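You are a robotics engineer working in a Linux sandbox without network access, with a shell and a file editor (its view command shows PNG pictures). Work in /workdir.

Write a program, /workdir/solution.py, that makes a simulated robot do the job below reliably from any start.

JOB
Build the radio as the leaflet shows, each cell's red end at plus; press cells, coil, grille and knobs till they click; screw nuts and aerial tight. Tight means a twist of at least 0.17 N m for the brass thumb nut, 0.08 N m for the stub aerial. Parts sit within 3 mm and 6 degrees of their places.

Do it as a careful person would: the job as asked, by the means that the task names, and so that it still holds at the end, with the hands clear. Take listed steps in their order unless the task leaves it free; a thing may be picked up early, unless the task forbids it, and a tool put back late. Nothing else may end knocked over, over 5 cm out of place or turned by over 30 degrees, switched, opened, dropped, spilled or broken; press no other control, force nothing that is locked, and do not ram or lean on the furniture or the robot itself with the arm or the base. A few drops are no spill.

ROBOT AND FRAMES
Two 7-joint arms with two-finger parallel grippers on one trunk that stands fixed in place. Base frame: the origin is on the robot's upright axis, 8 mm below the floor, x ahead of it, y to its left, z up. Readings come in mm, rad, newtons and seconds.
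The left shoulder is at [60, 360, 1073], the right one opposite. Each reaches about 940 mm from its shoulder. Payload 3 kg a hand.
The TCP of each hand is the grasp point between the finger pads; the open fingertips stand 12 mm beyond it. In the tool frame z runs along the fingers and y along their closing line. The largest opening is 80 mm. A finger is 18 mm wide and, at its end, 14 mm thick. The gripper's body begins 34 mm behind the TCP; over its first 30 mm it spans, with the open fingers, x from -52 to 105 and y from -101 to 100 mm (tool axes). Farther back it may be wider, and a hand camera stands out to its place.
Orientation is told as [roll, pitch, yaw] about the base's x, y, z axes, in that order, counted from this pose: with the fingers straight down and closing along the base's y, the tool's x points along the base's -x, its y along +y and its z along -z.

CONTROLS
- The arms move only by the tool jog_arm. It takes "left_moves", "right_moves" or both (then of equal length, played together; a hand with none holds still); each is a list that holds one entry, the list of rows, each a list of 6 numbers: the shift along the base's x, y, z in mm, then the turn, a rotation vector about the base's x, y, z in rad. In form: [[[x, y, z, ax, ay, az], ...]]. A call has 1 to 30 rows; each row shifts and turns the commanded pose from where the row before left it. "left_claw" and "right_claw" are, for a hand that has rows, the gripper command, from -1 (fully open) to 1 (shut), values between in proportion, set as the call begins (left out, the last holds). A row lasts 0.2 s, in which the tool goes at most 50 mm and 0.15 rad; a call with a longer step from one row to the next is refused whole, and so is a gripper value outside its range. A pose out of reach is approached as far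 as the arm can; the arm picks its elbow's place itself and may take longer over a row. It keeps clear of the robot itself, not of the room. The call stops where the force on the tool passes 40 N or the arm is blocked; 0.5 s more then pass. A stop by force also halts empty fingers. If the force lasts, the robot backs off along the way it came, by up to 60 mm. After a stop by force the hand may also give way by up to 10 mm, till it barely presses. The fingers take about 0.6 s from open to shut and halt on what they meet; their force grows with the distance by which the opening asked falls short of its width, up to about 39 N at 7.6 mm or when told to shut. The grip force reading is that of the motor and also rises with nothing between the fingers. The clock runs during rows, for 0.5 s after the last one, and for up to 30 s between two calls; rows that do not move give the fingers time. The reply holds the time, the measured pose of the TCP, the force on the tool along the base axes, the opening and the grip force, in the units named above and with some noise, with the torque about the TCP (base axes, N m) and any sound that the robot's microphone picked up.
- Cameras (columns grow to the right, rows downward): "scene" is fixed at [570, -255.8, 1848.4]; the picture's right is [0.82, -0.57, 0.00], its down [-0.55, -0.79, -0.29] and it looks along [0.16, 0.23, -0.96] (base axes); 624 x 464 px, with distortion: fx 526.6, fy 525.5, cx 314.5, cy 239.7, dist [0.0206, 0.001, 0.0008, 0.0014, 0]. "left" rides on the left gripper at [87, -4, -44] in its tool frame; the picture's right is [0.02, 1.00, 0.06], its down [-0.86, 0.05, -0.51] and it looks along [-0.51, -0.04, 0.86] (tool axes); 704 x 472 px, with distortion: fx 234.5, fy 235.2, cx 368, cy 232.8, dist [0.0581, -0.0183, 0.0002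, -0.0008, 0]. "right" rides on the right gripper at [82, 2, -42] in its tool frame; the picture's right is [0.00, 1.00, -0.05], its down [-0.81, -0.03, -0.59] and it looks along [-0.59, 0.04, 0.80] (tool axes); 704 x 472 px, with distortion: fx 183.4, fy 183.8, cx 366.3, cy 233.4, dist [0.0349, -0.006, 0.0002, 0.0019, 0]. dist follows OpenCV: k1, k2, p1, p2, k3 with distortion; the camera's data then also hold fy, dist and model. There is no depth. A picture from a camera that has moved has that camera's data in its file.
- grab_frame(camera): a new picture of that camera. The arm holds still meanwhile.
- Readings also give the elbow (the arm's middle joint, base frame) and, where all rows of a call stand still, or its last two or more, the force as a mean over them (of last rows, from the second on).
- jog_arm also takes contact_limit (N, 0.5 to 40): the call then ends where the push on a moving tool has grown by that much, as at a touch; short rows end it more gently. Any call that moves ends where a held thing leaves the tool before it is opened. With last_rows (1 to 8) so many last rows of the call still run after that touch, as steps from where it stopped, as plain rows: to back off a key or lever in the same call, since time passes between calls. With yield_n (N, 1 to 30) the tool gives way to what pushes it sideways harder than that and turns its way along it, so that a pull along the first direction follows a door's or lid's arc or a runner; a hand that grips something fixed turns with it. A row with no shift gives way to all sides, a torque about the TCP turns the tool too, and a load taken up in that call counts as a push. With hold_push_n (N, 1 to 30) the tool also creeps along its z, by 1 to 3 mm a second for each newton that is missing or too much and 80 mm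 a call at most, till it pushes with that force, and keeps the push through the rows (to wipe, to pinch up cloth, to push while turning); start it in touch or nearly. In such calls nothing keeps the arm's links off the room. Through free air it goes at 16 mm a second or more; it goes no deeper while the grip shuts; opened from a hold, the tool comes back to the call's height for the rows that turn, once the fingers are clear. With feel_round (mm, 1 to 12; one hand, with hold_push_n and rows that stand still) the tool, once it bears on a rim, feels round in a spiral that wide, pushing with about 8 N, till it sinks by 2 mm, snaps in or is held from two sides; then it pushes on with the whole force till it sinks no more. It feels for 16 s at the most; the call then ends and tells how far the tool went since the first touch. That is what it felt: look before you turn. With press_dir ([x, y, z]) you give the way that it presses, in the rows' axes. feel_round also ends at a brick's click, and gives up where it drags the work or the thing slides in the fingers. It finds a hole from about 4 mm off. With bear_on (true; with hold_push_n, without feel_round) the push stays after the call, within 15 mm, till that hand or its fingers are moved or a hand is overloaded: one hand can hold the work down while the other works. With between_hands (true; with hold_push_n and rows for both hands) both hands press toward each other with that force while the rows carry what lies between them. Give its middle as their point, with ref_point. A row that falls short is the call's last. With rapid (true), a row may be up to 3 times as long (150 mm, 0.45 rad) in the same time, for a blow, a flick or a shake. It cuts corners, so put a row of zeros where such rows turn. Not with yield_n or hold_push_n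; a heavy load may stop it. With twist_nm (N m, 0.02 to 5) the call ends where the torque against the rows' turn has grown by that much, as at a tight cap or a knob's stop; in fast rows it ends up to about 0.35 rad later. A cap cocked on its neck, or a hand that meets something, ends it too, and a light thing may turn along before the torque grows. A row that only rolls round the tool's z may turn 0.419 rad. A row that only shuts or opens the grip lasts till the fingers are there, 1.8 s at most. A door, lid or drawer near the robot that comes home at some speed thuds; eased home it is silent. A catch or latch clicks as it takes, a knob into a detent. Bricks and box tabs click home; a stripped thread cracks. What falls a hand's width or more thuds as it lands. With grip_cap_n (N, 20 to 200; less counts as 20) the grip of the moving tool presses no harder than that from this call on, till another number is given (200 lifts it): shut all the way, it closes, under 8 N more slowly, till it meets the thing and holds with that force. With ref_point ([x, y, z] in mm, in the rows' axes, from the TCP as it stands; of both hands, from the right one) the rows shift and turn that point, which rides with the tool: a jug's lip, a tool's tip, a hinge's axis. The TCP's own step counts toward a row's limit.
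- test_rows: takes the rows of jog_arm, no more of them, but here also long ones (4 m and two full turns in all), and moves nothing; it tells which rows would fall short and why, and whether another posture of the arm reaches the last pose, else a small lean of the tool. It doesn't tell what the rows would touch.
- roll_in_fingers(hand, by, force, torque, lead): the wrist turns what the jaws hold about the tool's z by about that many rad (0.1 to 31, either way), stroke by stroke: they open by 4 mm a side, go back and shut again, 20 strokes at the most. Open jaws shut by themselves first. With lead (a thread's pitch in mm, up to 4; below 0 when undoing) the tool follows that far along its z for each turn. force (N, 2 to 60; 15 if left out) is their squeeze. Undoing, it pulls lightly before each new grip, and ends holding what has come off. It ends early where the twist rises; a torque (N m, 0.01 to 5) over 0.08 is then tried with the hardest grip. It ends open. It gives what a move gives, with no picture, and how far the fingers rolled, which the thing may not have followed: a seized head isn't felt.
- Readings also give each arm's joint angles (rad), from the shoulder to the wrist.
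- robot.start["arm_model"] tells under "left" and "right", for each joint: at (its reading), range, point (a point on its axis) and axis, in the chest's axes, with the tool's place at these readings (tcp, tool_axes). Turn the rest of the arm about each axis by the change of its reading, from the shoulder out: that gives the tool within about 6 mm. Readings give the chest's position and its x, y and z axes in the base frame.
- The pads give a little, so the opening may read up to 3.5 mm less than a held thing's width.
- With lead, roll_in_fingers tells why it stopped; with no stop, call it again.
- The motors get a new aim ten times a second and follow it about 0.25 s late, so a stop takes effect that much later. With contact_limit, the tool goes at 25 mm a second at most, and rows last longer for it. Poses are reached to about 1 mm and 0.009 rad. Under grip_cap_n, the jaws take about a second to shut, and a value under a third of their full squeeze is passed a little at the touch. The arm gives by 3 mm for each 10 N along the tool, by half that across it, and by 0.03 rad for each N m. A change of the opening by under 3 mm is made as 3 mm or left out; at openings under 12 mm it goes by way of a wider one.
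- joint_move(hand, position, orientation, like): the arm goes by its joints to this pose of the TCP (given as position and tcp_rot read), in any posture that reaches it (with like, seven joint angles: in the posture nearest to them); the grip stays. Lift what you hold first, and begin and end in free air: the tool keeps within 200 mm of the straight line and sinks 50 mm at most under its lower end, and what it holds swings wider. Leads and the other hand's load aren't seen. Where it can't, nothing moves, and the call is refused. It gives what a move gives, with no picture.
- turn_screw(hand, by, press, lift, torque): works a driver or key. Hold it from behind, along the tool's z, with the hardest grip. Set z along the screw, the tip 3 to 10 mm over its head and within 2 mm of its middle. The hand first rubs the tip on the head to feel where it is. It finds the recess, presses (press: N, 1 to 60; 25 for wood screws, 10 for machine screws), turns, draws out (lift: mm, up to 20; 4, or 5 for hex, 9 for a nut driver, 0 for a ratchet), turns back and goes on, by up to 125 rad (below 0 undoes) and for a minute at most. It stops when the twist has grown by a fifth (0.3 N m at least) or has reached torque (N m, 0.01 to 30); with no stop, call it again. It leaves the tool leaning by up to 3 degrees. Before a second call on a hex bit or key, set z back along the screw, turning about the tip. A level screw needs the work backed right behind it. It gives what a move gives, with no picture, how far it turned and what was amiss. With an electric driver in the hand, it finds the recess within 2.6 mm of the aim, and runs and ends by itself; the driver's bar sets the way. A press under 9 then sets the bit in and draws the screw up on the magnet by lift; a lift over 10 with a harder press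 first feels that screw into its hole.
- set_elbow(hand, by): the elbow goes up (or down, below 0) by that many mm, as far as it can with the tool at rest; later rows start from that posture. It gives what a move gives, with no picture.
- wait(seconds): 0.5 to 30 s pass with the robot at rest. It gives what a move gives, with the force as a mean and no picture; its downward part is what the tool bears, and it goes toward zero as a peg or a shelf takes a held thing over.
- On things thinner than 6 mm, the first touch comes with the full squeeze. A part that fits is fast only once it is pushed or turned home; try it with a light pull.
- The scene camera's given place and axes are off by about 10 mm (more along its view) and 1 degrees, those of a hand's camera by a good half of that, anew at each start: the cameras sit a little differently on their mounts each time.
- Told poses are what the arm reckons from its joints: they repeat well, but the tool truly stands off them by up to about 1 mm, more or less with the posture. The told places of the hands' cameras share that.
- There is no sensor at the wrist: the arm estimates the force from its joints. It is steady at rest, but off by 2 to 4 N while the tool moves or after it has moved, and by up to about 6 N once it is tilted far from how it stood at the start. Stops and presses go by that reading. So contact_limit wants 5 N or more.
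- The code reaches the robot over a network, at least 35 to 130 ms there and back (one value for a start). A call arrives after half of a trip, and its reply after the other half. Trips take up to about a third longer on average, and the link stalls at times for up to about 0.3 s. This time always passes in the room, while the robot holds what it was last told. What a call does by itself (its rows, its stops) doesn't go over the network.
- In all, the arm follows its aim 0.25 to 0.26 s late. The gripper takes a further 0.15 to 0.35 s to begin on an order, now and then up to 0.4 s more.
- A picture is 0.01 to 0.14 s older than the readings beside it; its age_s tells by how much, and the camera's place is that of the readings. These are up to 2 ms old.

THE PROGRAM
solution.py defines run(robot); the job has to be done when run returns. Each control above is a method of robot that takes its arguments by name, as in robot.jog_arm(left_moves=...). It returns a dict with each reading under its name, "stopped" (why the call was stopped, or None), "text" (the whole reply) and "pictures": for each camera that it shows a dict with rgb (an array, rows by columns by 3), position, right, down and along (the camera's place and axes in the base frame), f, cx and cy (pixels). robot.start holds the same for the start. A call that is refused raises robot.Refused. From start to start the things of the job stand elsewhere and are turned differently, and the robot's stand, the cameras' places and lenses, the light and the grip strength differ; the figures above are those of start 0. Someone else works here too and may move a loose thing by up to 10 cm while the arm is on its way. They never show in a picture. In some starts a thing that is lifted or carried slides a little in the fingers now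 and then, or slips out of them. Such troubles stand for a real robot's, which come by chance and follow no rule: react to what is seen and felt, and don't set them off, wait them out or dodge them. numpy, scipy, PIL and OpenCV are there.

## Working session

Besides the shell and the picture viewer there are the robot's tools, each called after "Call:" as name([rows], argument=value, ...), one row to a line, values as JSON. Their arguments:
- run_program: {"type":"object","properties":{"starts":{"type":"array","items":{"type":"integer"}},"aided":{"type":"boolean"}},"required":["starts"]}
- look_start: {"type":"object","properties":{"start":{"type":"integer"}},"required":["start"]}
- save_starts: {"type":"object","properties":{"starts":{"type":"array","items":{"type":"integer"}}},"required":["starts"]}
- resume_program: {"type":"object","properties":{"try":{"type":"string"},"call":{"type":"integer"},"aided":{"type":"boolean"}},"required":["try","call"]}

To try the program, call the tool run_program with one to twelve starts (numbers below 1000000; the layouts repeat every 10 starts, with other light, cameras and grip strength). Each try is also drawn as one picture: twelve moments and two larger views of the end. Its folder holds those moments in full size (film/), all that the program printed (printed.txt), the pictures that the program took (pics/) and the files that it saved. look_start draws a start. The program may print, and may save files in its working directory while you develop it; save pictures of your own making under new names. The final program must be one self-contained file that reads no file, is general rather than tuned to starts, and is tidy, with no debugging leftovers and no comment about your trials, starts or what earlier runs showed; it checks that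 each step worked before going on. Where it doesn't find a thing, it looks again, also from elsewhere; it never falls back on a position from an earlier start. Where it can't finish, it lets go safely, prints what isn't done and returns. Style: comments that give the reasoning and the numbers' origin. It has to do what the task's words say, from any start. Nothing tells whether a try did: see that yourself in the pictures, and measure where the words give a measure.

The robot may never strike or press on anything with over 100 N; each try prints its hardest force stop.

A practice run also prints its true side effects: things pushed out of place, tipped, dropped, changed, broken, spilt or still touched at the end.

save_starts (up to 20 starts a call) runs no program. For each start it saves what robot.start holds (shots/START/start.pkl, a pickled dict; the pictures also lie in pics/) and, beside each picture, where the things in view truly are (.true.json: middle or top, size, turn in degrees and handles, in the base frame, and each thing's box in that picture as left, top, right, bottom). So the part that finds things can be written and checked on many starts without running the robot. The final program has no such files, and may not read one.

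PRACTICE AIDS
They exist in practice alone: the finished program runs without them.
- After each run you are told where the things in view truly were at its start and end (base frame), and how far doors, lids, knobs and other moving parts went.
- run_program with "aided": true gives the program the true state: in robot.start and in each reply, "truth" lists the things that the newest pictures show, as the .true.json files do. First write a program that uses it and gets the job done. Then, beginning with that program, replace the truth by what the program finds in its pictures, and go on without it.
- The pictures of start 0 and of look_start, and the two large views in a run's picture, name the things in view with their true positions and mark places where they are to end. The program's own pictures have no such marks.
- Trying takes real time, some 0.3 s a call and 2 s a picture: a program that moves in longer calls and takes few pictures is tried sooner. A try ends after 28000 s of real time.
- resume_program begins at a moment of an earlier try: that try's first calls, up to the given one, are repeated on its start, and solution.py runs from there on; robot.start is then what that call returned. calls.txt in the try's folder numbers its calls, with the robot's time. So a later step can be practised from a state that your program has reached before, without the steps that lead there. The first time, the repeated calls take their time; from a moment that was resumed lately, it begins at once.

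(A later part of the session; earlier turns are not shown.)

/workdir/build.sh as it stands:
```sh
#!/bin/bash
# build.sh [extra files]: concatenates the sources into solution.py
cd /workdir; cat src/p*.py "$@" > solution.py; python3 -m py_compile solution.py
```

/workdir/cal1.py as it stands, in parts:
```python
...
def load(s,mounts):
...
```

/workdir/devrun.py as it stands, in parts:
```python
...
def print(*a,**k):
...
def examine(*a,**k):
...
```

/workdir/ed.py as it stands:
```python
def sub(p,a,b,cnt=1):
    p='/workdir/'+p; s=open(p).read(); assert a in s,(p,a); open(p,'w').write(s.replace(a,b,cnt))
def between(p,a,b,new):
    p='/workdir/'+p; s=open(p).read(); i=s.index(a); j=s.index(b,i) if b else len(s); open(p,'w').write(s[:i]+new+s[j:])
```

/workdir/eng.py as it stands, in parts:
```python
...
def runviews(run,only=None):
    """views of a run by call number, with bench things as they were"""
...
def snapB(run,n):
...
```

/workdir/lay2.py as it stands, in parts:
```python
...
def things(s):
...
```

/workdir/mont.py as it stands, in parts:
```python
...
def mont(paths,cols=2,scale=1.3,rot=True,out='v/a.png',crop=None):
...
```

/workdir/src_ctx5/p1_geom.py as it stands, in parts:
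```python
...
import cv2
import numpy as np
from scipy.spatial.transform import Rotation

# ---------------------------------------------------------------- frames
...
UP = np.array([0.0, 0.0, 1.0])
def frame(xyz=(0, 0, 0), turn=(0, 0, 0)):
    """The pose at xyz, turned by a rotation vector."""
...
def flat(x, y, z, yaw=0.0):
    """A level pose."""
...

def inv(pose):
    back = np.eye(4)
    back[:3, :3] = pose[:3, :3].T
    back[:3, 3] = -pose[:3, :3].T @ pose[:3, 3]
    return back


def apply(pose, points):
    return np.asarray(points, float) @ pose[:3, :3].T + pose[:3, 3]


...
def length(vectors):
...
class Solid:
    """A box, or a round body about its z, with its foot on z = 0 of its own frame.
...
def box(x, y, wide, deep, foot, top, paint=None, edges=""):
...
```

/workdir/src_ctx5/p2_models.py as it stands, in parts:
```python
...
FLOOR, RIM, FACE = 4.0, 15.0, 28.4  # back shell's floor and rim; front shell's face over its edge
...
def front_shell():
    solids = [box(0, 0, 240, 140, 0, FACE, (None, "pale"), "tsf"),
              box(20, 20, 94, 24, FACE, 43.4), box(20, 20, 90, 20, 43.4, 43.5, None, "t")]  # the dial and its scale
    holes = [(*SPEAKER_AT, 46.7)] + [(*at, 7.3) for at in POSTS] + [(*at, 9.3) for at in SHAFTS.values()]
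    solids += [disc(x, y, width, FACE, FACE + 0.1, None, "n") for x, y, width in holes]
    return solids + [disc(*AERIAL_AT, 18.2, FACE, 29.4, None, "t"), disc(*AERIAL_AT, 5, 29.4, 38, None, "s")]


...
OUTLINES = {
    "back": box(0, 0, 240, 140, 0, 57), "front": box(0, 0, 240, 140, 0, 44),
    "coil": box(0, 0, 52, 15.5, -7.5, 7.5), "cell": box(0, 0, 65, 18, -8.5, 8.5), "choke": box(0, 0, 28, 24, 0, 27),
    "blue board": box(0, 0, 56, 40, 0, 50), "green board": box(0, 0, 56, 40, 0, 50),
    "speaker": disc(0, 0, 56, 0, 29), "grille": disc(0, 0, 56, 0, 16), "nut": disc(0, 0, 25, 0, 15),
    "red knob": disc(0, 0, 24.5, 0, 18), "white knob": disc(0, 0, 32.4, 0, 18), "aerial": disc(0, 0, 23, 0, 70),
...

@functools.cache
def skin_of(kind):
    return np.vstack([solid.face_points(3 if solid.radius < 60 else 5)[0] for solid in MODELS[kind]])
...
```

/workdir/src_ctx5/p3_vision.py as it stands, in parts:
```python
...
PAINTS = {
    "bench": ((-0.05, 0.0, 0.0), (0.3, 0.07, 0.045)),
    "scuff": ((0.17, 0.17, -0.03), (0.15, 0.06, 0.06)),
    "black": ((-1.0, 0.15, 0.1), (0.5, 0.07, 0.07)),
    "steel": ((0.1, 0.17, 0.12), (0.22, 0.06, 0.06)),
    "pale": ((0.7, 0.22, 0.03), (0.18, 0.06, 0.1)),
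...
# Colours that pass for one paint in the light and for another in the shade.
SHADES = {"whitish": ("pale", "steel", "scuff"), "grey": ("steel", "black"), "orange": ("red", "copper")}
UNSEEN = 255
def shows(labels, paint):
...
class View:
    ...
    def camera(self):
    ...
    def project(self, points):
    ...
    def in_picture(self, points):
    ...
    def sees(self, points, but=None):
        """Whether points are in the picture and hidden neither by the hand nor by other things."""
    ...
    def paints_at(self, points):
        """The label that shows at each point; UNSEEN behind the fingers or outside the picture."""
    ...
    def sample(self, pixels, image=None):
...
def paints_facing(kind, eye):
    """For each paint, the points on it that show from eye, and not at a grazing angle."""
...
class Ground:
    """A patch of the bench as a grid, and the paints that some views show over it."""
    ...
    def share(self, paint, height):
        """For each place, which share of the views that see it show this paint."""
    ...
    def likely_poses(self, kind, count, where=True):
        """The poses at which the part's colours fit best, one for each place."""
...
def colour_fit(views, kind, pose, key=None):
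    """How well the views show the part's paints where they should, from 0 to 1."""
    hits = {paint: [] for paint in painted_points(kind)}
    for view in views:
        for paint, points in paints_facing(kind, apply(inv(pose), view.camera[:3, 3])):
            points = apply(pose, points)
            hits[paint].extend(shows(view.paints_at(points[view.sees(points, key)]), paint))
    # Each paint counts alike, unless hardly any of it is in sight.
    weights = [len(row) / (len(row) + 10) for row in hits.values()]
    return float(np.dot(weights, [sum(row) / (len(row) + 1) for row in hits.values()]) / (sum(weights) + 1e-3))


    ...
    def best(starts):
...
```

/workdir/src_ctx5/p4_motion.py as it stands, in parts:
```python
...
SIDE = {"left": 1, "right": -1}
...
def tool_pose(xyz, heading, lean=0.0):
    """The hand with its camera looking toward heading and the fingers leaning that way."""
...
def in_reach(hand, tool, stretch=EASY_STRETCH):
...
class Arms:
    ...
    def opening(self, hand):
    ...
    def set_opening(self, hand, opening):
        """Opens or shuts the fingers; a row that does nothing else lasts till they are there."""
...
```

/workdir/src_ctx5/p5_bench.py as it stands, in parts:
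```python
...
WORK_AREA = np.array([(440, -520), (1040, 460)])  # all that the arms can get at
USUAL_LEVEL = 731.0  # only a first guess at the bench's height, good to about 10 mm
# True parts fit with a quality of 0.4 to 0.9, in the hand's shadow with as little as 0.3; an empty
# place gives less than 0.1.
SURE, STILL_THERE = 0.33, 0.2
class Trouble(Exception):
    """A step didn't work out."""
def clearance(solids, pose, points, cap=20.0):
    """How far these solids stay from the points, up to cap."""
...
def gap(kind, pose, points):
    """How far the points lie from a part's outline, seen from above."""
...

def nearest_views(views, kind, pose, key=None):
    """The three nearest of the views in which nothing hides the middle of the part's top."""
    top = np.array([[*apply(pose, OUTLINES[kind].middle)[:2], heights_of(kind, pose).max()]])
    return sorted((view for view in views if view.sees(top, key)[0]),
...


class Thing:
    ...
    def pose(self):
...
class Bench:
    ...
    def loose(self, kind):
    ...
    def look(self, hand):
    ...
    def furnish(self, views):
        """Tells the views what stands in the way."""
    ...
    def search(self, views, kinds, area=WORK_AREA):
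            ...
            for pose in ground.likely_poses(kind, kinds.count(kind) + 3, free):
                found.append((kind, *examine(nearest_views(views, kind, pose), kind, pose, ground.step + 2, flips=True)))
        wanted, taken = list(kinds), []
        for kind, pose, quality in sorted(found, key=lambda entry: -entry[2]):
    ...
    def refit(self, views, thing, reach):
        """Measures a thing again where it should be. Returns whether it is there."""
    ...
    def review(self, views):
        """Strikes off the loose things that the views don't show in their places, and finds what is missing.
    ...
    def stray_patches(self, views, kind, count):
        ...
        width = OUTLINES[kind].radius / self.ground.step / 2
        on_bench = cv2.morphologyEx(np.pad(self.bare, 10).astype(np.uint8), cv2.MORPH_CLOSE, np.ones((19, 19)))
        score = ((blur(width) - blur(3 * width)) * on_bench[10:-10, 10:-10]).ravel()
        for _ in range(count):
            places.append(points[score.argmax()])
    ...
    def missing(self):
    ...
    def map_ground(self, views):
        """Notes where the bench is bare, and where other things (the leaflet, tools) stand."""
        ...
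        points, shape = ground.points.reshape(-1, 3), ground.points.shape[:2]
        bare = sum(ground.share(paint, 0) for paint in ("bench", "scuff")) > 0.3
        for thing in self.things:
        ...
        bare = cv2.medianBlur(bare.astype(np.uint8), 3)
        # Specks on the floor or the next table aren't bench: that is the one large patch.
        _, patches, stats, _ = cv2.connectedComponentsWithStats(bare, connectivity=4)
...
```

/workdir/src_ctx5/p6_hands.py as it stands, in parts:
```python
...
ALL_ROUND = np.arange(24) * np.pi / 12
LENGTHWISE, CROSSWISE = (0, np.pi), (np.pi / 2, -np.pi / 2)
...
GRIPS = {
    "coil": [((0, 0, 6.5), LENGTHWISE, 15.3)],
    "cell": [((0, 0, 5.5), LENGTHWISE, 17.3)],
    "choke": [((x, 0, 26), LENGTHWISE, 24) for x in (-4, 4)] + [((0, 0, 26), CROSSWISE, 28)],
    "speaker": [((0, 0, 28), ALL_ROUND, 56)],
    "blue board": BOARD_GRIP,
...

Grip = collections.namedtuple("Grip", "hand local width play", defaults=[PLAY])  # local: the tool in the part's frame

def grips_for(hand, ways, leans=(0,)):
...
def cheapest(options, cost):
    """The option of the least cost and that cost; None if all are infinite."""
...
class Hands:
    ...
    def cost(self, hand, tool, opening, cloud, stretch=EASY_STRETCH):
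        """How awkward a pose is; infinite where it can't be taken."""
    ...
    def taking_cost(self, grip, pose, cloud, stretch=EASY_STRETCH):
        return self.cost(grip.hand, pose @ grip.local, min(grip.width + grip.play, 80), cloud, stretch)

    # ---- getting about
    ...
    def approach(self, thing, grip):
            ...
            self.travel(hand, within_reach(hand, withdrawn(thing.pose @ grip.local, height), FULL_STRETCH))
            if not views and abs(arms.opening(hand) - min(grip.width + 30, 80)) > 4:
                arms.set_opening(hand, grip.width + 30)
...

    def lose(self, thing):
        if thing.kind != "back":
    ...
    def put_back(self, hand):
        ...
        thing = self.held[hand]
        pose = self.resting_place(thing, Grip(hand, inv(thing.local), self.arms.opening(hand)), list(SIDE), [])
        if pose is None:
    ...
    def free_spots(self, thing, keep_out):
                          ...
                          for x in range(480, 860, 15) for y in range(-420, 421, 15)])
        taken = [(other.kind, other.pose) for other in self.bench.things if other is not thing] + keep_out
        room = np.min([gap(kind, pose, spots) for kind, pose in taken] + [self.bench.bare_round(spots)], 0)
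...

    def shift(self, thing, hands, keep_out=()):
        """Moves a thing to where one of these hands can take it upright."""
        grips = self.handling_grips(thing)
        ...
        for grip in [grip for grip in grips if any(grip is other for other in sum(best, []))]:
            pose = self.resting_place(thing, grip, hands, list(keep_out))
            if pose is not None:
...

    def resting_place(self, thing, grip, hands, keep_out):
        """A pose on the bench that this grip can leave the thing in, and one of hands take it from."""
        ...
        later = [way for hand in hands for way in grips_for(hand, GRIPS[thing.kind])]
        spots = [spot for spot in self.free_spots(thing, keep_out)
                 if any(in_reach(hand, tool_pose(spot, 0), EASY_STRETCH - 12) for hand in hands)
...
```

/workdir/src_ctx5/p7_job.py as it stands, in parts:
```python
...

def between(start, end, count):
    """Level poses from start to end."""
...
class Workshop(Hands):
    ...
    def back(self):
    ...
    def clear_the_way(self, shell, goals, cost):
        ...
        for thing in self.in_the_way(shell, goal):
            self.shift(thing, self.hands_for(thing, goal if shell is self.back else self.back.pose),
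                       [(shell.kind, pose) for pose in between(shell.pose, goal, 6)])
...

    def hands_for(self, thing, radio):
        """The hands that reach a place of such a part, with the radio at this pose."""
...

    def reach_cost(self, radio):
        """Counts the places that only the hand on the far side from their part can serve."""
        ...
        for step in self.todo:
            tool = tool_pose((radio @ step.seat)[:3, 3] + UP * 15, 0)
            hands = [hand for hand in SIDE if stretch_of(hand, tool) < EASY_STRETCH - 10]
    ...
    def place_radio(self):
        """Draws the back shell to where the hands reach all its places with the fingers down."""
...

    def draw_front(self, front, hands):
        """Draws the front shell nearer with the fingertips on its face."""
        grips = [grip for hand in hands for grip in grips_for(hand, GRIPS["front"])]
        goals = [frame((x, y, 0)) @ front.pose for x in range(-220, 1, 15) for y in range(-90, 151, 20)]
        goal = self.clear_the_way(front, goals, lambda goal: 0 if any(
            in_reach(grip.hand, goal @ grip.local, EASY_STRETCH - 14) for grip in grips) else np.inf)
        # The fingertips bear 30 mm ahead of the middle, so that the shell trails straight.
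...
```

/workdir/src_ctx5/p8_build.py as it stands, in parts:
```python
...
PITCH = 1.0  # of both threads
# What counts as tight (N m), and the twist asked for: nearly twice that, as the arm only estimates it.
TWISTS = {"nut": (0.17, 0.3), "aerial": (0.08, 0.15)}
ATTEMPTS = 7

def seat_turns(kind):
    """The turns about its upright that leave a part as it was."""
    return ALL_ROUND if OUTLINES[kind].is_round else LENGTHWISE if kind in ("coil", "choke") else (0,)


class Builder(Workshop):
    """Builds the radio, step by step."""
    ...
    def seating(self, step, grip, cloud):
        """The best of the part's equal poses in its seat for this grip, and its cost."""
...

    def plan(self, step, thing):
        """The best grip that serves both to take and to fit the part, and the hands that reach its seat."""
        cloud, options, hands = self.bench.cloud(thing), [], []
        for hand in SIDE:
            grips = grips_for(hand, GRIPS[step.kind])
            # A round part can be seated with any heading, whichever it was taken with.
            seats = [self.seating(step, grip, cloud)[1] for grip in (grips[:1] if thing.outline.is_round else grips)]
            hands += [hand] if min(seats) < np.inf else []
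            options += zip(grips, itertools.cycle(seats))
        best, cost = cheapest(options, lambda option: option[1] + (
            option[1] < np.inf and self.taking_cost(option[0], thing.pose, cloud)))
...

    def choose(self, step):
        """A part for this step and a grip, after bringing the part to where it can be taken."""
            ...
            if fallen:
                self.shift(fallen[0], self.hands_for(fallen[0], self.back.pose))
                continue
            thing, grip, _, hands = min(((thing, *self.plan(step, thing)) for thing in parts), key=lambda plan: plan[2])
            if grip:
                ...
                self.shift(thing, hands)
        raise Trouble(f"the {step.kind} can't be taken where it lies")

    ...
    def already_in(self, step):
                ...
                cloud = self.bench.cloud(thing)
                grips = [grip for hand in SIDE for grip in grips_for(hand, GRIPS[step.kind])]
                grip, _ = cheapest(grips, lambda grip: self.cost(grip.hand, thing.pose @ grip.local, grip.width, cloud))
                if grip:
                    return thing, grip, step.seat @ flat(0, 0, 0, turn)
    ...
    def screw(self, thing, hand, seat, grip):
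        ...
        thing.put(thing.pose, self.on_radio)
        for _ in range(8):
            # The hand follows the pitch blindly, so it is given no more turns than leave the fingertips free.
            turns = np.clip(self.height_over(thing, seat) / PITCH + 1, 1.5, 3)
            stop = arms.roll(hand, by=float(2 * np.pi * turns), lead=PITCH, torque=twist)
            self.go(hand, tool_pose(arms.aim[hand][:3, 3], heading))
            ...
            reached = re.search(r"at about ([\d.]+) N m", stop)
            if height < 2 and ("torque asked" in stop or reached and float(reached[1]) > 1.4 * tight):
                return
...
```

View /workdir/v/a.png

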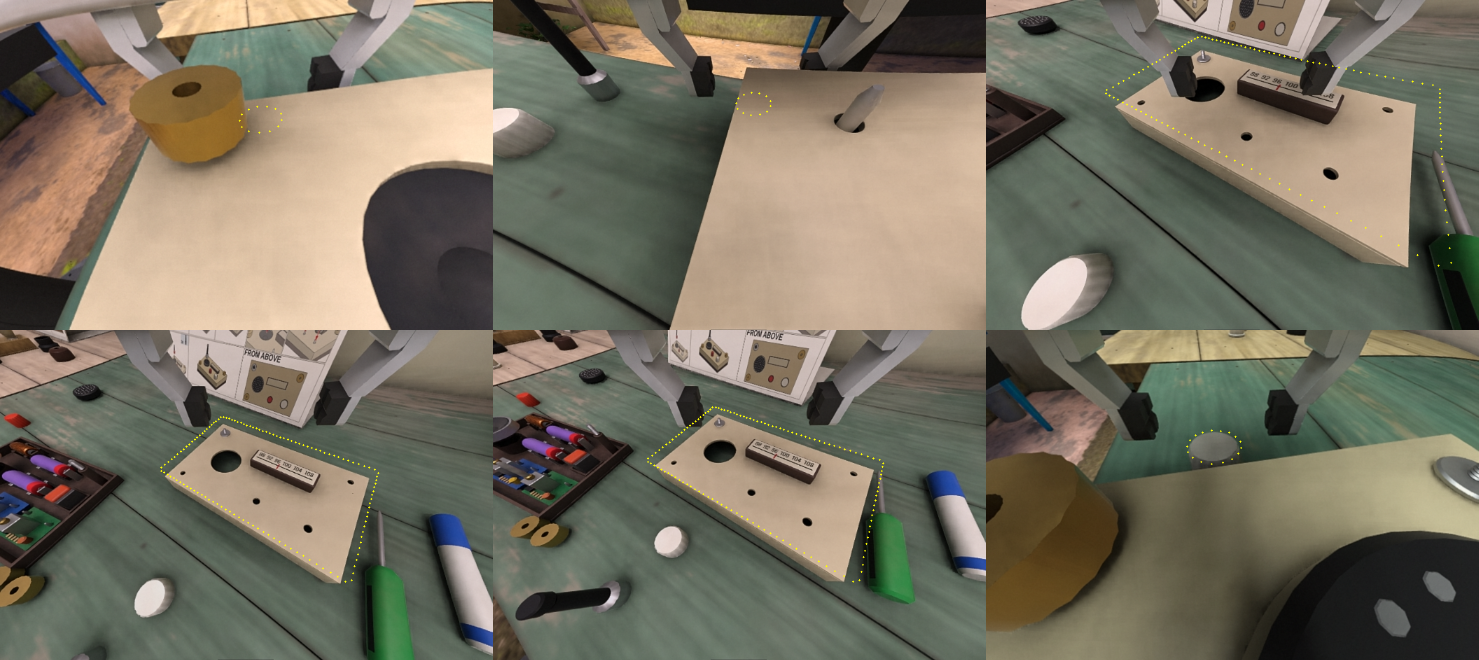

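```bash
cd /workdir && cat > col4.py <<'E'
from eng import *; import pickle,sys
rows=[]
for s in (0,3,4,5,6,7,8,9):
    run=f'022_start{s}'
    ns=[int(k[-8:-4]) for k in sorted(glob.glob(f'runs/{run}/view*.pkl'))]
    ns=[n for n in ns if 55<n<560][::2]
    for n in ns:
        v=runviews(run,[n])[n]
        r,g,b=np.log((v.image+8)/(v.lens.bench_colour+8)).transpose(2,0,1); M=np.dstack([(r+g+b)/3,r-g,b-g]).astype(np.float32)
        for t in v.things:
            if t.held: continue
            for paint,p in paints_facing(t.kind,apply(inv(t.pose),v.camera[:3,3])):
                p=apply(t.pose,p); p=p[v.sees(p,t)]
                if len(p)>8 and length(t.place-v.camera[:3,3])<400:
                    rows.append((s,n,v.hand,t.kind,paint,np.median(v.sample(v.project(p),M),0),shows(v.paints_at(p),paint).mean(),np.bincount(v.paints_at(p)).argmax()))
pickle.dump(rows,open('col022.pkl','wb'))
E
timeout 550 python3 -u col4.py; cat > t.py <<'E'
import pickle,numpy as np,collections
from eng import PAINTS
rows=pickle.load(open('col022.pkl','rb')); N=list(PAINTS)
for key in sorted({r[3:5] for r in rows}):
    R=[r for r in rows if r[3:5]==key]; h=np.array([r[6] for r in R])
    print(key,len(R),'hit pct',np.round(np.percentile(h,[5,25,50]),2),collections.Counter(N[r[7]] for r in R if r[6]<.4).most_common(3))
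for s in (0,3,4,5,6,7,8,9):
  for h in ('left','right'):
    M=np.array([r[5] for r in rows if r[3]=='front' and r[0]==s and r[2]==h])
    if len(M): print(s,h,len(M),np.round(np.percentile(M,[3,50,97],0).T,2).tolist())
E
python3 t.py
```

```text
('aerial', 'black') 69 hit pct [0.73 0.87 0.94] []
('back', 'blue') 60 hit pct [1. 1. 1.] []
('back', 'brown') 209 hit pct [0.51 0.79 0.87] [('black', 6), ('scuff', 1)]
('back', 'green') 47 hit pct [0.92 1.   1.  ] []
('blue board', 'blue') 95 hit pct [0.81 0.86 0.89] []
('cell', 'purple') 277 hit pct [0.91 0.99 1.  ] [('bench', 1)]
('cell', 'red') 250 hit pct [0.67 0.93 1.  ] [('bench', 2)]
('choke', 'grey') 113 hit pct [0.11 0.73 0.95] [('brown', 12)]
('choke', 'orange') 84 hit pct [0.97 1.   1.  ] []
('coil', 'copper') 109 hit pct [0.87 0.94 0.97] []
('front', 'pale') 89 hit pct [0.14 0.54 0.83] [('scuff', 13)]
('green board', 'green') 109 hit pct [0.72 0.88 0.92] [('black', 1)]
('grille', 'black') 95 hit pct [0.75 0.84 0.87] []
('nut', 'brass') 242 hit pct [0.19 0.95 0.97] [('bench', 8), ('pale', 8), ('copper', 2)]
('red knob', 'red') 134 hit pct [0.87 0.94 0.98] []
('speaker', 'black') 110 hit pct [0.39 0.9  0.95] [('steel', 5), ('bench', 1)]
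('white knob', 'pale') 88 hit pct [0.93 0.98 1.  ] [('steel', 2)]
('white knob', 'whitish') 87 hit pct [0.46 0.7  0.87] [('bench', 2), ('black', 1)]
0 left 2 [[0.42, 0.62, 0.83], [0.25, 0.26, 0.27], [-0.06, -0.05, -0.03]]
0 right 8 [[0.44, 0.6, 0.71], [0.25, 0.26, 0.27], [-0.04, -0.03, -0.01]]
3 right 32 [[0.37, 0.52, 0.69], [0.27, 0.3, 0.3], [-0.03, -0.03, -0.02]]
4 right 8 [[0.29, 0.38, 0.53], [0.2, 0.2, 0.21], [-0.05, -0.04, -0.04]]
5 right 9 [[0.39, 0.54, 0.66], [0.15, 0.26, 0.27], [-0.04, -0.03, 0.01]]
6 right 3 [[0.52, 0.54, 0.55], [0.18, 0.18, 0.18], [-0.05, -0.04, -0.04]]
7 left 4 [[0.29, 0.45, 0.72], [0.27, 0.27, 0.28], [-0.07, -0.06, -0.04]]
7 right 6 [[0.41, 0.69, 0.77], [0.26, 0.26, 0.27], [-0.05, -0.03, -0.02]]
8 left 5 [[0.23, 0.73, 0.79], [0.17, 0.17, 0.18], [-0.12, -0.09, -0.09]]
8 right 8 [[0.19, 0.37, 0.59], [0.2, 0.21, 0.21], [-0.11, -0.11, -0.09]]
9 right 4 [[0.48, 0.52, 0.56], [0.11, 0.17, 0.2], [-0.06, -0.06, -0.05]]
```

```bash
cd /workdir && cat > t.py <<'E'
from ed import *
between('src/p1_geom.py','def inv(pose):','def apply(','')
sub('src/p1_geom.py','import numpy as np\n','import numpy as np\nfrom numpy.linalg import inv\n')
# colours
sub('src/p2_models.py','box(0, 0, 240, 140, 0, FACE, (None, "pale"), "tsf")','box(0, 0, 240, 140, 0, FACE, (None, "cream"), "tsf")')
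sub('src/p3_vision.py','SHADES = {"whitish": ("pale", "steel", "scuff"), "grey": ("steel", "black"), "orange": ("red", "copper")}',
 'SHADES = {"cream": ("pale", "scuff"), "whitish": ("pale", "steel", "scuff"), "grey": ("steel", "black", "brown"),\n          "orange": ("red", "copper")}')
sub('src/p3_vision.py','''    return float(np.dot(weights, [sum(row) / (len(row) + 1) for row in hits.values()]) / (sum(weights) + 1e-3))
''','''    share = np.dot(weights, [sum(row) / (len(row) + 1) for row in hits.values()]) / (sum(weights) + 1e-3)
    # Deep in the hand's shadow colours tell little, so clear edges alone may confirm a known thing.
    return max(float(share), 0.35 if key else 0)
''')
sub('src/p5_bench.py','''# True parts fit with a quality of 0.4 to 0.9, in the hand's shadow with as little as 0.3; an empty
# place gives less than 0.1.''','''# True parts fit with a quality of 0.4 to 0.9, in the hand's shadow with as little as 0.25; an empty
# place gives less than 0.15.''')
# sight
sub('src/p6_hands.py','''Grip = collections''','''# The camera's line of sight to what lies just under the fingers, in the tool frame.
SIGHT = [Solid(frame((19, 0, -6), (0, 2.3, 0)), (6, 6), 90, True, None, "")]

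Grip = collections''')
sub('src/p6_hands.py','''        return self.cost(grip.hand, pose @ grip.local, min(grip.width + grip.play, 80), cloud, stretch)
''','''        cost = self.cost(grip.hand, pose @ grip.local, min(grip.width + grip.play, 80), cloud, stretch)
        return cost + 0.8 * (cost < np.inf and clearance(SIGHT, pose @ grip.local, cloud, 1) < 0)
''')
between('src/p6_hands.py','''            if not views and abs(arms.opening(hand)''','    def lose(','''            if abs(arms.opening(hand) - min(grip.width + 30, 80)) > 4:
                arms.set_opening(hand, grip.width + 30)
            view, skin = bench.look(hand), apply(thing.pose, skin_of(thing.kind))
            # A picture in which the radio or the fingers hide most of the thing tells nothing.
            if view.sees(skin, thing).sum() > 0.4 * view.in_picture(skin)[1].sum():
                views.append(view)
                if not bench.refit([view], thing, reach):
                    self.lose(thing)
        bench.refit(views, thing, 0)

''')
# shift with the grips that are to follow
sub('src/p6_hands.py','self.arms.opening(hand)), list(SIDE), [])','self.arms.opening(hand)), fitting_grips(thing.kind))')
sub('src/p6_hands.py','''@functools.cache
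def hand_corners''','''def fitting_grips(kind):
    return [grip for hand in SIDE for grip in grips_for(hand, GRIPS[kind])]


@functools.cache
def hand_corners''')
sub('src/p6_hands.py','''    def shift(self, thing, hands, keep_out=()):
        """Moves a thing to where one of these hands can take it upright."""''','''    def shift(self, thing, later, keep_out=()):
        """Moves a thing to where it can be taken by one of the later grips."""''')
sub('src/p6_hands.py','self.resting_place(thing, grip, hands, list(keep_out))','self.resting_place(thing, grip, later, keep_out)')
sub('src/p6_hands.py','if other is not thing] + keep_out','if other is not thing] + list(keep_out)')
between('src/p6_hands.py','    def resting_place(','        spots = [spot for spot in self.free','''    def resting_place(self, thing, grip, later, keep_out=()):
        """A pose on the bench that this grip can leave the thing in, and one of the later grips take it from."""
        cloud, hands = self.bench.cloud(thing), {way.hand for way in later}
''')
between('src/p7_job.py','    def hands_for(','    def reach_cost(','''    def serving_grips(self, thing, radio):
        """The grips that reach the next place of such a part, with the radio at this pose."""
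        seat = next(step.seat for step in self.todo if step.kind == thing.kind)
        seats, grips = [radio @ seat @ flat(0, 0, 0, turn) for turn in seat_turns(thing.kind)], fitting_grips(thing.kind)
        return [grip for grip in grips if any(in_reach(grip.hand, seat @ grip.local) for seat in seats)] or grips

''')
sub('src/p7_job.py','self.hands_for(thing, goal','self.serving_grips(thing, goal')
sub('src/p7_job.py','tool = tool_pose((radio @ step.seat)[:3, 3] + UP * 15, 0)','tool = tool_pose(apply(radio @ step.seat, GRIPS[step.kind][0][0]), 0)')
sub('src/p7_job.py','''    def draw_front(self, front, hands):
        """Draws the front shell nearer with the fingertips on its face."""
        grips = [grip for hand in hands for grip in grips_for(hand, GRIPS["front"])]
''','''    def draw_front(self, front, later):
        """Draws the front shell to where one of the later grips reaches it, with the fingertips on its face."""
''')
sub('src/p7_job.py','EASY_STRETCH - 14) for grip in grips) else np.inf)','EASY_STRETCH - 14) for grip in later) else np.inf)')
st='''def seat_turns(kind):
    """The turns about its upright that leave a part as it was."""
    return ALL_ROUND if OUTLINES[kind].is_round else LENGTHWISE if kind in ("coil", "choke") else (0,)


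'''
sub('src/p8_build.py',st,'')
sub('src/p7_job.py','def between(',st+'def between(')
between('src/p8_build.py','    def plan(','        best, cost = cheapest(options','''    def plan(self, step, thing):
        """The best grip that serves both to take and to fit the part, its cost, and all that serve to fit it."""
        cloud, options = self.bench.cloud(thing), []
        for hand in SIDE:
            grips = grips_for(hand, GRIPS[step.kind])
            # A round part can be seated with any heading, whichever it was taken with.
            seats = [self.seating(step, grip, cloud)[1] for grip in (grips[:1] if thing.outline.is_round else grips)]
            options += [(grip, cost) for grip, cost in zip(grips, itertools.cycle(seats)) if cost < np.inf]
''')
between('src/p8_build.py','        best, cost = cheapest(options','    def choose(','''        best, cost = cheapest(options, lambda option: option[1] + self.taking_cost(option[0], thing.pose, cloud))
        # A part with hardly room for the fingers beside it is better moved first.
        return best[0] if best and cost - best[1] < 8 else None, cost, [grip for grip, _ in options]

''')
sub('src/p8_build.py','self.hands_for(fallen[0]','self.serving_grips(fallen[0]')
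between('src/p8_build.py','            thing, grip, _, hands =','        raise Trouble(f"the {step.kind} can','''            thing, grip, _, later = min(((thing, *self.plan(step, thing)) for thing in parts), key=lambda plan: plan[2])
            if grip:
                return thing, grip
            if not later or step.kind == "front" and self.reach_cost(self.back.pose) == np.inf:
                self.place_radio()
            elif step.kind == "front":
                self.draw_front(thing, later)
            else:
                self.shift(thing, later)
''')
sub('src/p8_build.py','''                grips = [grip for hand in SIDE for grip in grips_for(hand, GRIPS[step.kind])]
                grip, _ = cheapest(grips, lambda grip: self.cost(grip.hand, thing.pose @ grip.local, grip.width, cloud))
''','''                grip, _ = cheapest(fitting_grips(step.kind),
                                   lambda grip: self.cost(grip.hand, thing.pose @ grip.local, grip.width, cloud))
''')
sub('src/p8_build.py','''# What counts as tight (N m), and the twist asked for: nearly twice that, as the arm only estimates it.
TWISTS = {"nut": (0.17, 0.3), "aerial": (0.08, 0.15)}''','''# What counts as tight (N m), and the twist asked for: well over that, as the arm only estimates it.
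TWISTS = {"nut": (0.17, 0.3), "aerial": (0.08, 0.13)}''')
sub('src/p8_build.py','''        for _ in range(8):
            # The hand follows''','''        # Under a light squeeze the pads slide round the thin aerial before the twist is felt, so it grows each time.
        for squeeze in range(22, 60, 5):
            # The hand follows''')
sub('src/p8_build.py','lead=PITCH, torque=twist)','lead=PITCH, force=squeeze, torque=twist)')
sub('src/p8_build.py','> 1.4 * tight','> 1.3 * tight')
E
python3 t.py && cat > t.py <<'E'
from eng import *; from mont import mont
ims=[]
for s in (0,3,4,5,6,7,8,9):
    n=int(sorted(glob.glob(f'runs/022_start{s}/snap*.pkl'))[0][-8:-4]); B=snapB(f'022_start{s}',n); b=B.bench
    bare=b.bare; x,y=b.ground.points[...,0],b.ground.points[...,1]
    lines=[(edge,slope) for edge in range(440,640,5) for slope in np.linspace(-.15,.15,13)]
    e,sl=next((e,sl) for e,sl in lines if bare[(np.abs(y+50)<350)&(np.abs(x-sl*y-e-10)<10)].mean()>.93)
    im=np.dstack([bare*120,bare*120+(bare&(x-sl*y>e))*100,bare*120]).astype(np.uint8)[::-1,::-1]
    print(s,e,round(sl,3)); ims.append(cv2.resize(im,None,fx=1.6,fy=1.6,interpolation=0))
mont(ims,4,1,rot=False)
E
timeout 100 python3 t.py
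```

```text
0 555 0.0
3 540 -0.075
4 560 0.025
5 555 -0.025
6 490 0.05
7 585 -0.075
8 485 -0.075
9 540 -0.1
```

View /workdir/v/a.png

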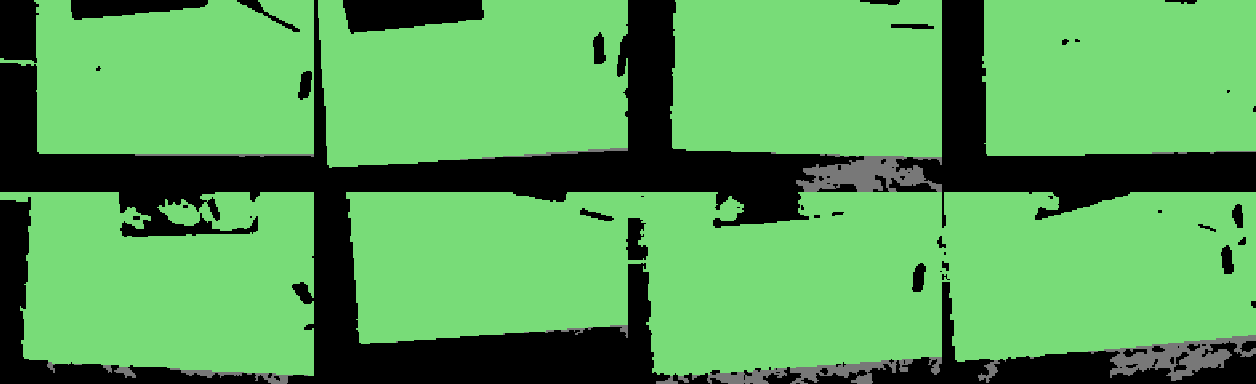

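```bash
cd /workdir && cat > t.py <<'E'
from eng import *; from mont import mont
ims=[]
for s in (0,3,4,5,6,7,8,9):
    run=f'022_start{s}'
    n=int(sorted(glob.glob(f'runs/{run}/snap*.pkl'))[0][-8:-4]); B=snapB(run,n); b=B.bench
    import pickle; L=pickle.load(open(f'runs/{run}/snap{n:04d}.pkl','rb'))['lenses']
    ns=[int(k[-8:-4]) for k in sorted(glob.glob(f'runs/{run}/view*.pkl'))][:6]
    V=list(runviews(run,ns).values())
    for v in V: v.lens.mount,v.lens.bench_colour,_=L[v.hand]
    g=Ground(V,*WORK_AREA,b.level,5)
    im=(np.dstack([g.share('steel',0),g.share('bench',0),g.share('scuff',0)])*255).astype(np.uint8)[::-1,::-1]
    ims.append(cv2.resize(im,None,fx=1.6,fy=1.6,interpolation=0))
mont(ims,4,1,rot=False)
E
timeout 100 python3 t.py
```

```text
(no output)
```

View /workdir/v/a.png

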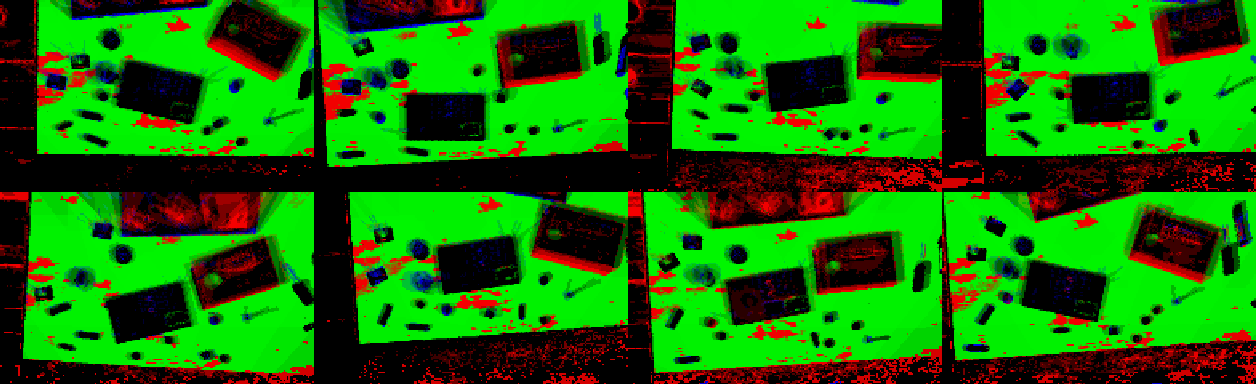

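```bash
cd /workdir && cat > t.py <<'E'
from ed import *
between('src/p5_bench.py','        bare = sum(ground.share(paint, 0)','        # Specks on the floor','''        bare = ground.share("bench", 0) > 0.3
        for thing in self.things:
            # A part also hides a strip of the bench beside it.
            bare |= gap(thing.kind, thing.pose, points).reshape(shape) < (28 if thing.kind == "front" else 12)
        # Floor and leaflet have the colour of the bench's scuffs, but no bench all round them.
        bare |= closed(bare, 15) & (ground.share("bench", 0) + ground.share("scuff", 0) > 0.3)
        bare = cv2.medianBlur(bare.astype(np.uint8), 3)
''')
sub('src/p5_bench.py','''        on_bench = cv2.morphologyEx(np.pad(self.bare, 10).astype(np.uint8), cv2.MORPH_CLOSE, np.ones((19, 19)))
        score = ((blur(width) - blur(3 * width)) * on_bench[10:-10, 10:-10]).ravel()
''','''        score = ((blur(width) - blur(3 * width)) * closed(self.bare, 19)).ravel()
''')
sub('src/p5_bench.py','def nearest_views(','''def closed(mask, width):
    """The mask with the gaps under this many cells wide filled in."""
    padded = np.pad(mask, width).astype(np.uint8)
    return cv2.morphologyEx(padded, cv2.MORPH_CLOSE, np.ones((width, width)))[width:-width, width:-width] > 0


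def nearest_views(''')
E
python3 t.py; cat > t.py <<'E'
from eng import *; from mont import mont
ims=[]
for s in (0,3,4,5,6,7,8,9):
    run=f'022_start{s}'
    n=int(sorted(glob.glob(f'runs/{run}/snap*.pkl'))[0][-8:-4]); B=snapB(run,n); b=B.bench
    import pickle; L=pickle.load(open(f'runs/{run}/snap{n:04d}.pkl','rb'))['lenses']
    ns=[int(k[-8:-4]) for k in sorted(glob.glob(f'runs/{run}/view*.pkl'))][:6]
    V=list(runviews(run,ns).values())
    for v in V: v.lens.mount,v.lens.bench_colour,_=L[v.hand]
    old=b.things; b.things=old[:1]; b.review(V)
    print(s,b.missing(),round(max(min(length(t.place-o.place) for o in old if o.kind==t.kind) for t in b.things),1))
    b.map_ground(V)
    im=(np.dstack([b.bare]*3)*200).astype(np.uint8)
    for c in b.clutter: im[tuple(((c[:2]-WORK_AREA[0])/5).astype(int))]=(0,0,80+min(175,c[2]-b.level))
    ims.append(cv2.resize(im[::-1,::-1],None,fx=1.2,fy=1.2,interpolation=0))
mont(ims,4,1,rot=False)
E
timeout 300 python3 -u t.py
```

```text
0 [] 0.1
3 [] 0.9
4 [] 0.4
5 [] 0.6
6 [] 1.1
7 [] 0.6
8 ['coil'] 0.8
9 [] 1.1
```

View /workdir/v/a.png

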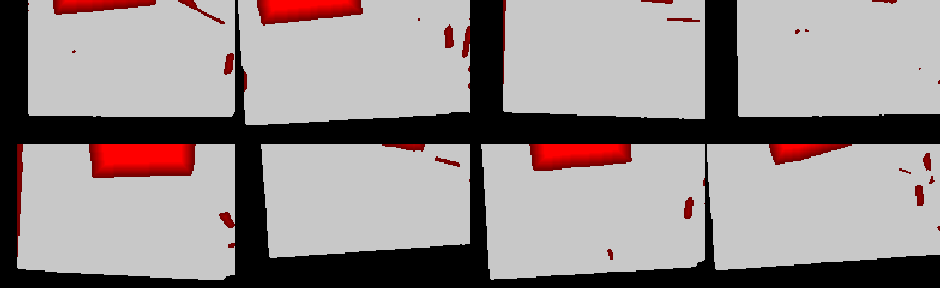

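```bash
cd /workdir && grep -m2 REVIEW runs/022_start8/log.txt | cut -c1-120; cat > t.py <<'E'
from eng import *; from mont import mont
s=8; run=f'022_start{s}'
n=int(sorted(glob.glob(f'runs/{run}/snap*.pkl'))[0][-8:-4]); B=snapB(run,n); b=B.bench
import pickle; L=pickle.load(open(f'runs/{run}/snap{n:04d}.pkl','rb'))['lenses']
ns=[int(k[-8:-4]) for k in sorted(glob.glob(f'runs/{run}/view*.pkl'))][:6]
V=list(runviews(run,ns).values())
for v in V: v.lens.mount,v.lens.bench_colour,_=L[v.hand]
c=b.loose('coil')[0]; b.things.remove(c); b.furnish(V)
g=Ground(V,*WORK_AREA,b.level,3)
print(c.place)
for p in g.likely_poses('coil',5): print(p[:3,3],examine(nearest_views(V,'coil',p),'coil',p,5)[1])
N=list(PAINTS)
for v in nearest_views(V,'coil',c.pose):
    for paint,p in paints_facing('coil',apply(inv(c.pose),v.camera[:3,3])):
        p=apply(c.pose,p); r,gg,bb=np.log((v.sample(v.project(p))+8)/(v.lens.bench_colour+8)).T
        print(collections.Counter(N[i] for i in v.paints_at(p) if i<99),np.round(np.median([(r+gg+bb)/3,r-gg,bb-gg],1),2))
import pickle
rows=pickle.load(open('col022.pkl','rb'))
for k in ('coil','nut'):
  for s in (0,3,4,5,6,7,8,9): print(k,s,[np.round(np.median([r[5] for r in rows if r[3]==k and r[0]==s and r[2]==h] or [[0]*3],0),2).tolist() for h in SIDE])
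E
timeout 300 python3 -u t.py; ./build.sh devrun.py
```

```text
   # [46] REVIEW missing [] new [('front', 799, -242), ('nut', 565, -167), ('nut', 587, 162), ('choke', 642, -169), ('re
   # [595] REVIEW missing [] new []
[ 577.27237559 -124.87811935  734.13169514]
[ 578.         -124.          734.23019775] 0.2539943326847684
[ 563.         -127.          734.23019775] 0.259890947016289
[ 587.         -112.          734.23019775] 0.10016457027359137
[ 593.         -127.          734.23019775] 0.07337584055556577
[ 650.         -178.          734.23019775] 0.0
Counter({'copper': 49, 'brass': 6}) [-0.39  0.65 -0.26]
Counter({'copper': 54, 'brown': 6, 'brass': 3, 'scuff': 3}) [-0.25  0.68 -0.27]
Counter({'copper': 44, 'brass': 11}) [-0.17  0.59 -0.28]
coil 0 [[-0.4399999976158142, 0.8399999737739563, -0.5199999809265137], [-0.4399999976158142, 0.800000011920929, -0.3199999928474426]]
coil 3 [[-0.25999999046325684, 0.800000011920929, -0.33000001311302185], [-0.30000001192092896, 0.7900000214576721, -0.47999998927116394]]
coil 4 [[-0.6100000143051147, 0.800000011920929, -0.5099999904632568], [-0.5899999737739563, 0.6700000166893005, -0.4399999976158142]]
coil 5 [[-0.4699999988079071, 0.699999988079071, -0.5099999904632568], [-0.5699999928474426, 0.7599999904632568, -0.5699999928474426]]
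coil 6 [[-0.23000000417232513, 0.7200000286102295, -0.23000000417232513], [0.0, 0.0, 0.0]]
coil 7 [[-0.3799999952316284, 0.7900000214576721, -0.3700000047683716], [-0.5199999809265137, 0.7799999713897705, -0.3100000023841858]]
coil 8 [[-0.44999998807907104, 0.6899999976158142, -0.2800000011920929], [-0.5600000023841858, 0.7599999904632568, -0.25999999046325684]]
coil 9 [[-0.6399999856948853, 0.8399999737739563, -0.36000001430511475], [-0.4000000059604645, 0.6700000166893005, -0.3499999940395355]]
nut 0 [[-0.1599999964237213, 0.4000000059604645, -0.5699999928474426], [0.14000000059604645, 0.3799999952316284, -0.38999998569488525]]
nut 3 [[0.019999999552965164, 0.4000000059604645, -0.4099999964237213], [-0.11999999731779099, 0.4000000059604645, -0.4699999988079071]]
nut 4 [[-0.009999999776482582, 0.33000001311302185, -0.36000001430511475], [-0.03999999910593033, 0.28999999165534973, -0.3799999952316284]]
nut 5 [[0.1899999976158142, 0.3400000035762787, -0.3799999952316284], [0.019999999552965164, 0.3499999940395355, -0.4399999976158142]]
nut 6 [[0.18000000715255737, 0.3499999940395355, -0.4399999976158142], [0.0, 0.0, 0.0]]
nut 7 [[-0.23000000417232513, 0.4000000059604645, -0.41999998688697815], [-0.05999999865889549, 0.4000000059604645, -0.3799999952316284]]
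nut 8 [[-0.20999999344348907, 0.25999999046325684, -0.6600000262260437], [-0.6100000143051147, 0.3499999940395355, -0.699999988079071]]
nut 9 [[-0.41999998688697815, 0.3400000035762787, -0.5199999809265137], [0.15000000596046448, 0.30000001192092896, -0.41999998688697815]]
```

```bash
cd /workdir && cat > t2.py <<'E'
from ed import *
sub('src/p5_bench.py','''                found.append((kind, *examine(nearest_views(views, kind, pose), kind, pose, ground.step + 2, flips=True)))
''','''                for _ in range(2):  # colours tell the turn only roughly, so a second fit starts from the first
                    pose, quality = examine(nearest_views(views, kind, pose), kind, pose, ground.step + 2, flips=True)
                    found.append((kind, pose, quality))
''')
E
python3 t2.py; cat > det4.py <<'E'
from eng import *; import pickle,sys,time
for d in sorted(glob.glob(f'runs/{sys.argv[1]}*')):
    run=d.split('/')[1]
    n=int(sorted(glob.glob(f'runs/{run}/snap*.pkl'))[0][-8:-4]); B=snapB(run,n); b=B.bench
    L=pickle.load(open(f'runs/{run}/snap{n:04d}.pkl','rb'))['lenses']
    ns=[int(k[-8:-4]) for k in sorted(glob.glob(f'runs/{run}/view*.pkl'))][:6]
    V=list(runviews(run,ns).values())
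    for v in V: v.lens.mount,v.lens.bench_colour,z=L[v.hand]; v.tool=frame(-z)@v.tool
    old=b.things; b.things=old[:1]; t0=time.time(); b.review(V)
    Q=sorted((round(examine(nearest_views(V,t.kind,t.pose),t.kind,t.pose,0)[1],2),t.kind) for t in b.things[1:] if not [setattr(v,'others',[(o,o.solids,o.pose) for o in b.things if o is not t]) for v in V][0])
    print(run,b.missing(),round(max(min(length(t.place-o.place) for o in old if o.kind==t.kind) for t in b.things),1),Q[:3],round(time.time()-t0))
E
timeout 300 python3 -u det4.py 022; ./build.sh devrun.py
```

```text
022_start0 [] 0.2 [(0.63, 'nut'), (0.66, 'cell'), (0.67, 'aerial')] 6
022_start3 [] 0.2 [(0.61, 'aerial'), (0.7, 'green board'), (0.71, 'blue board')] 6
022_start4 [] 0.3 [(0.61, 'nut'), (0.62, 'aerial'), (0.71, 'cell')] 6
022_start5 [] 0.2 [(0.61, 'aerial'), (0.69, 'speaker'), (0.7, 'choke')] 6
022_start6 [] 1.0 [(0.59, 'blue board'), (0.66, 'coil'), (0.67, 'aerial')] 6
022_start7 [] 0.4 [(0.48, 'aerial'), (0.55, 'speaker'), (0.57, 'cell')] 6
022_start8 [] 0.3 [(0.58, 'cell'), (0.59, 'aerial'), (0.63, 'cell')] 6
022_start9 [] 0.4 [(0.59, 'cell'), (0.6, 'nut'), (0.63, 'cell')] 6
```

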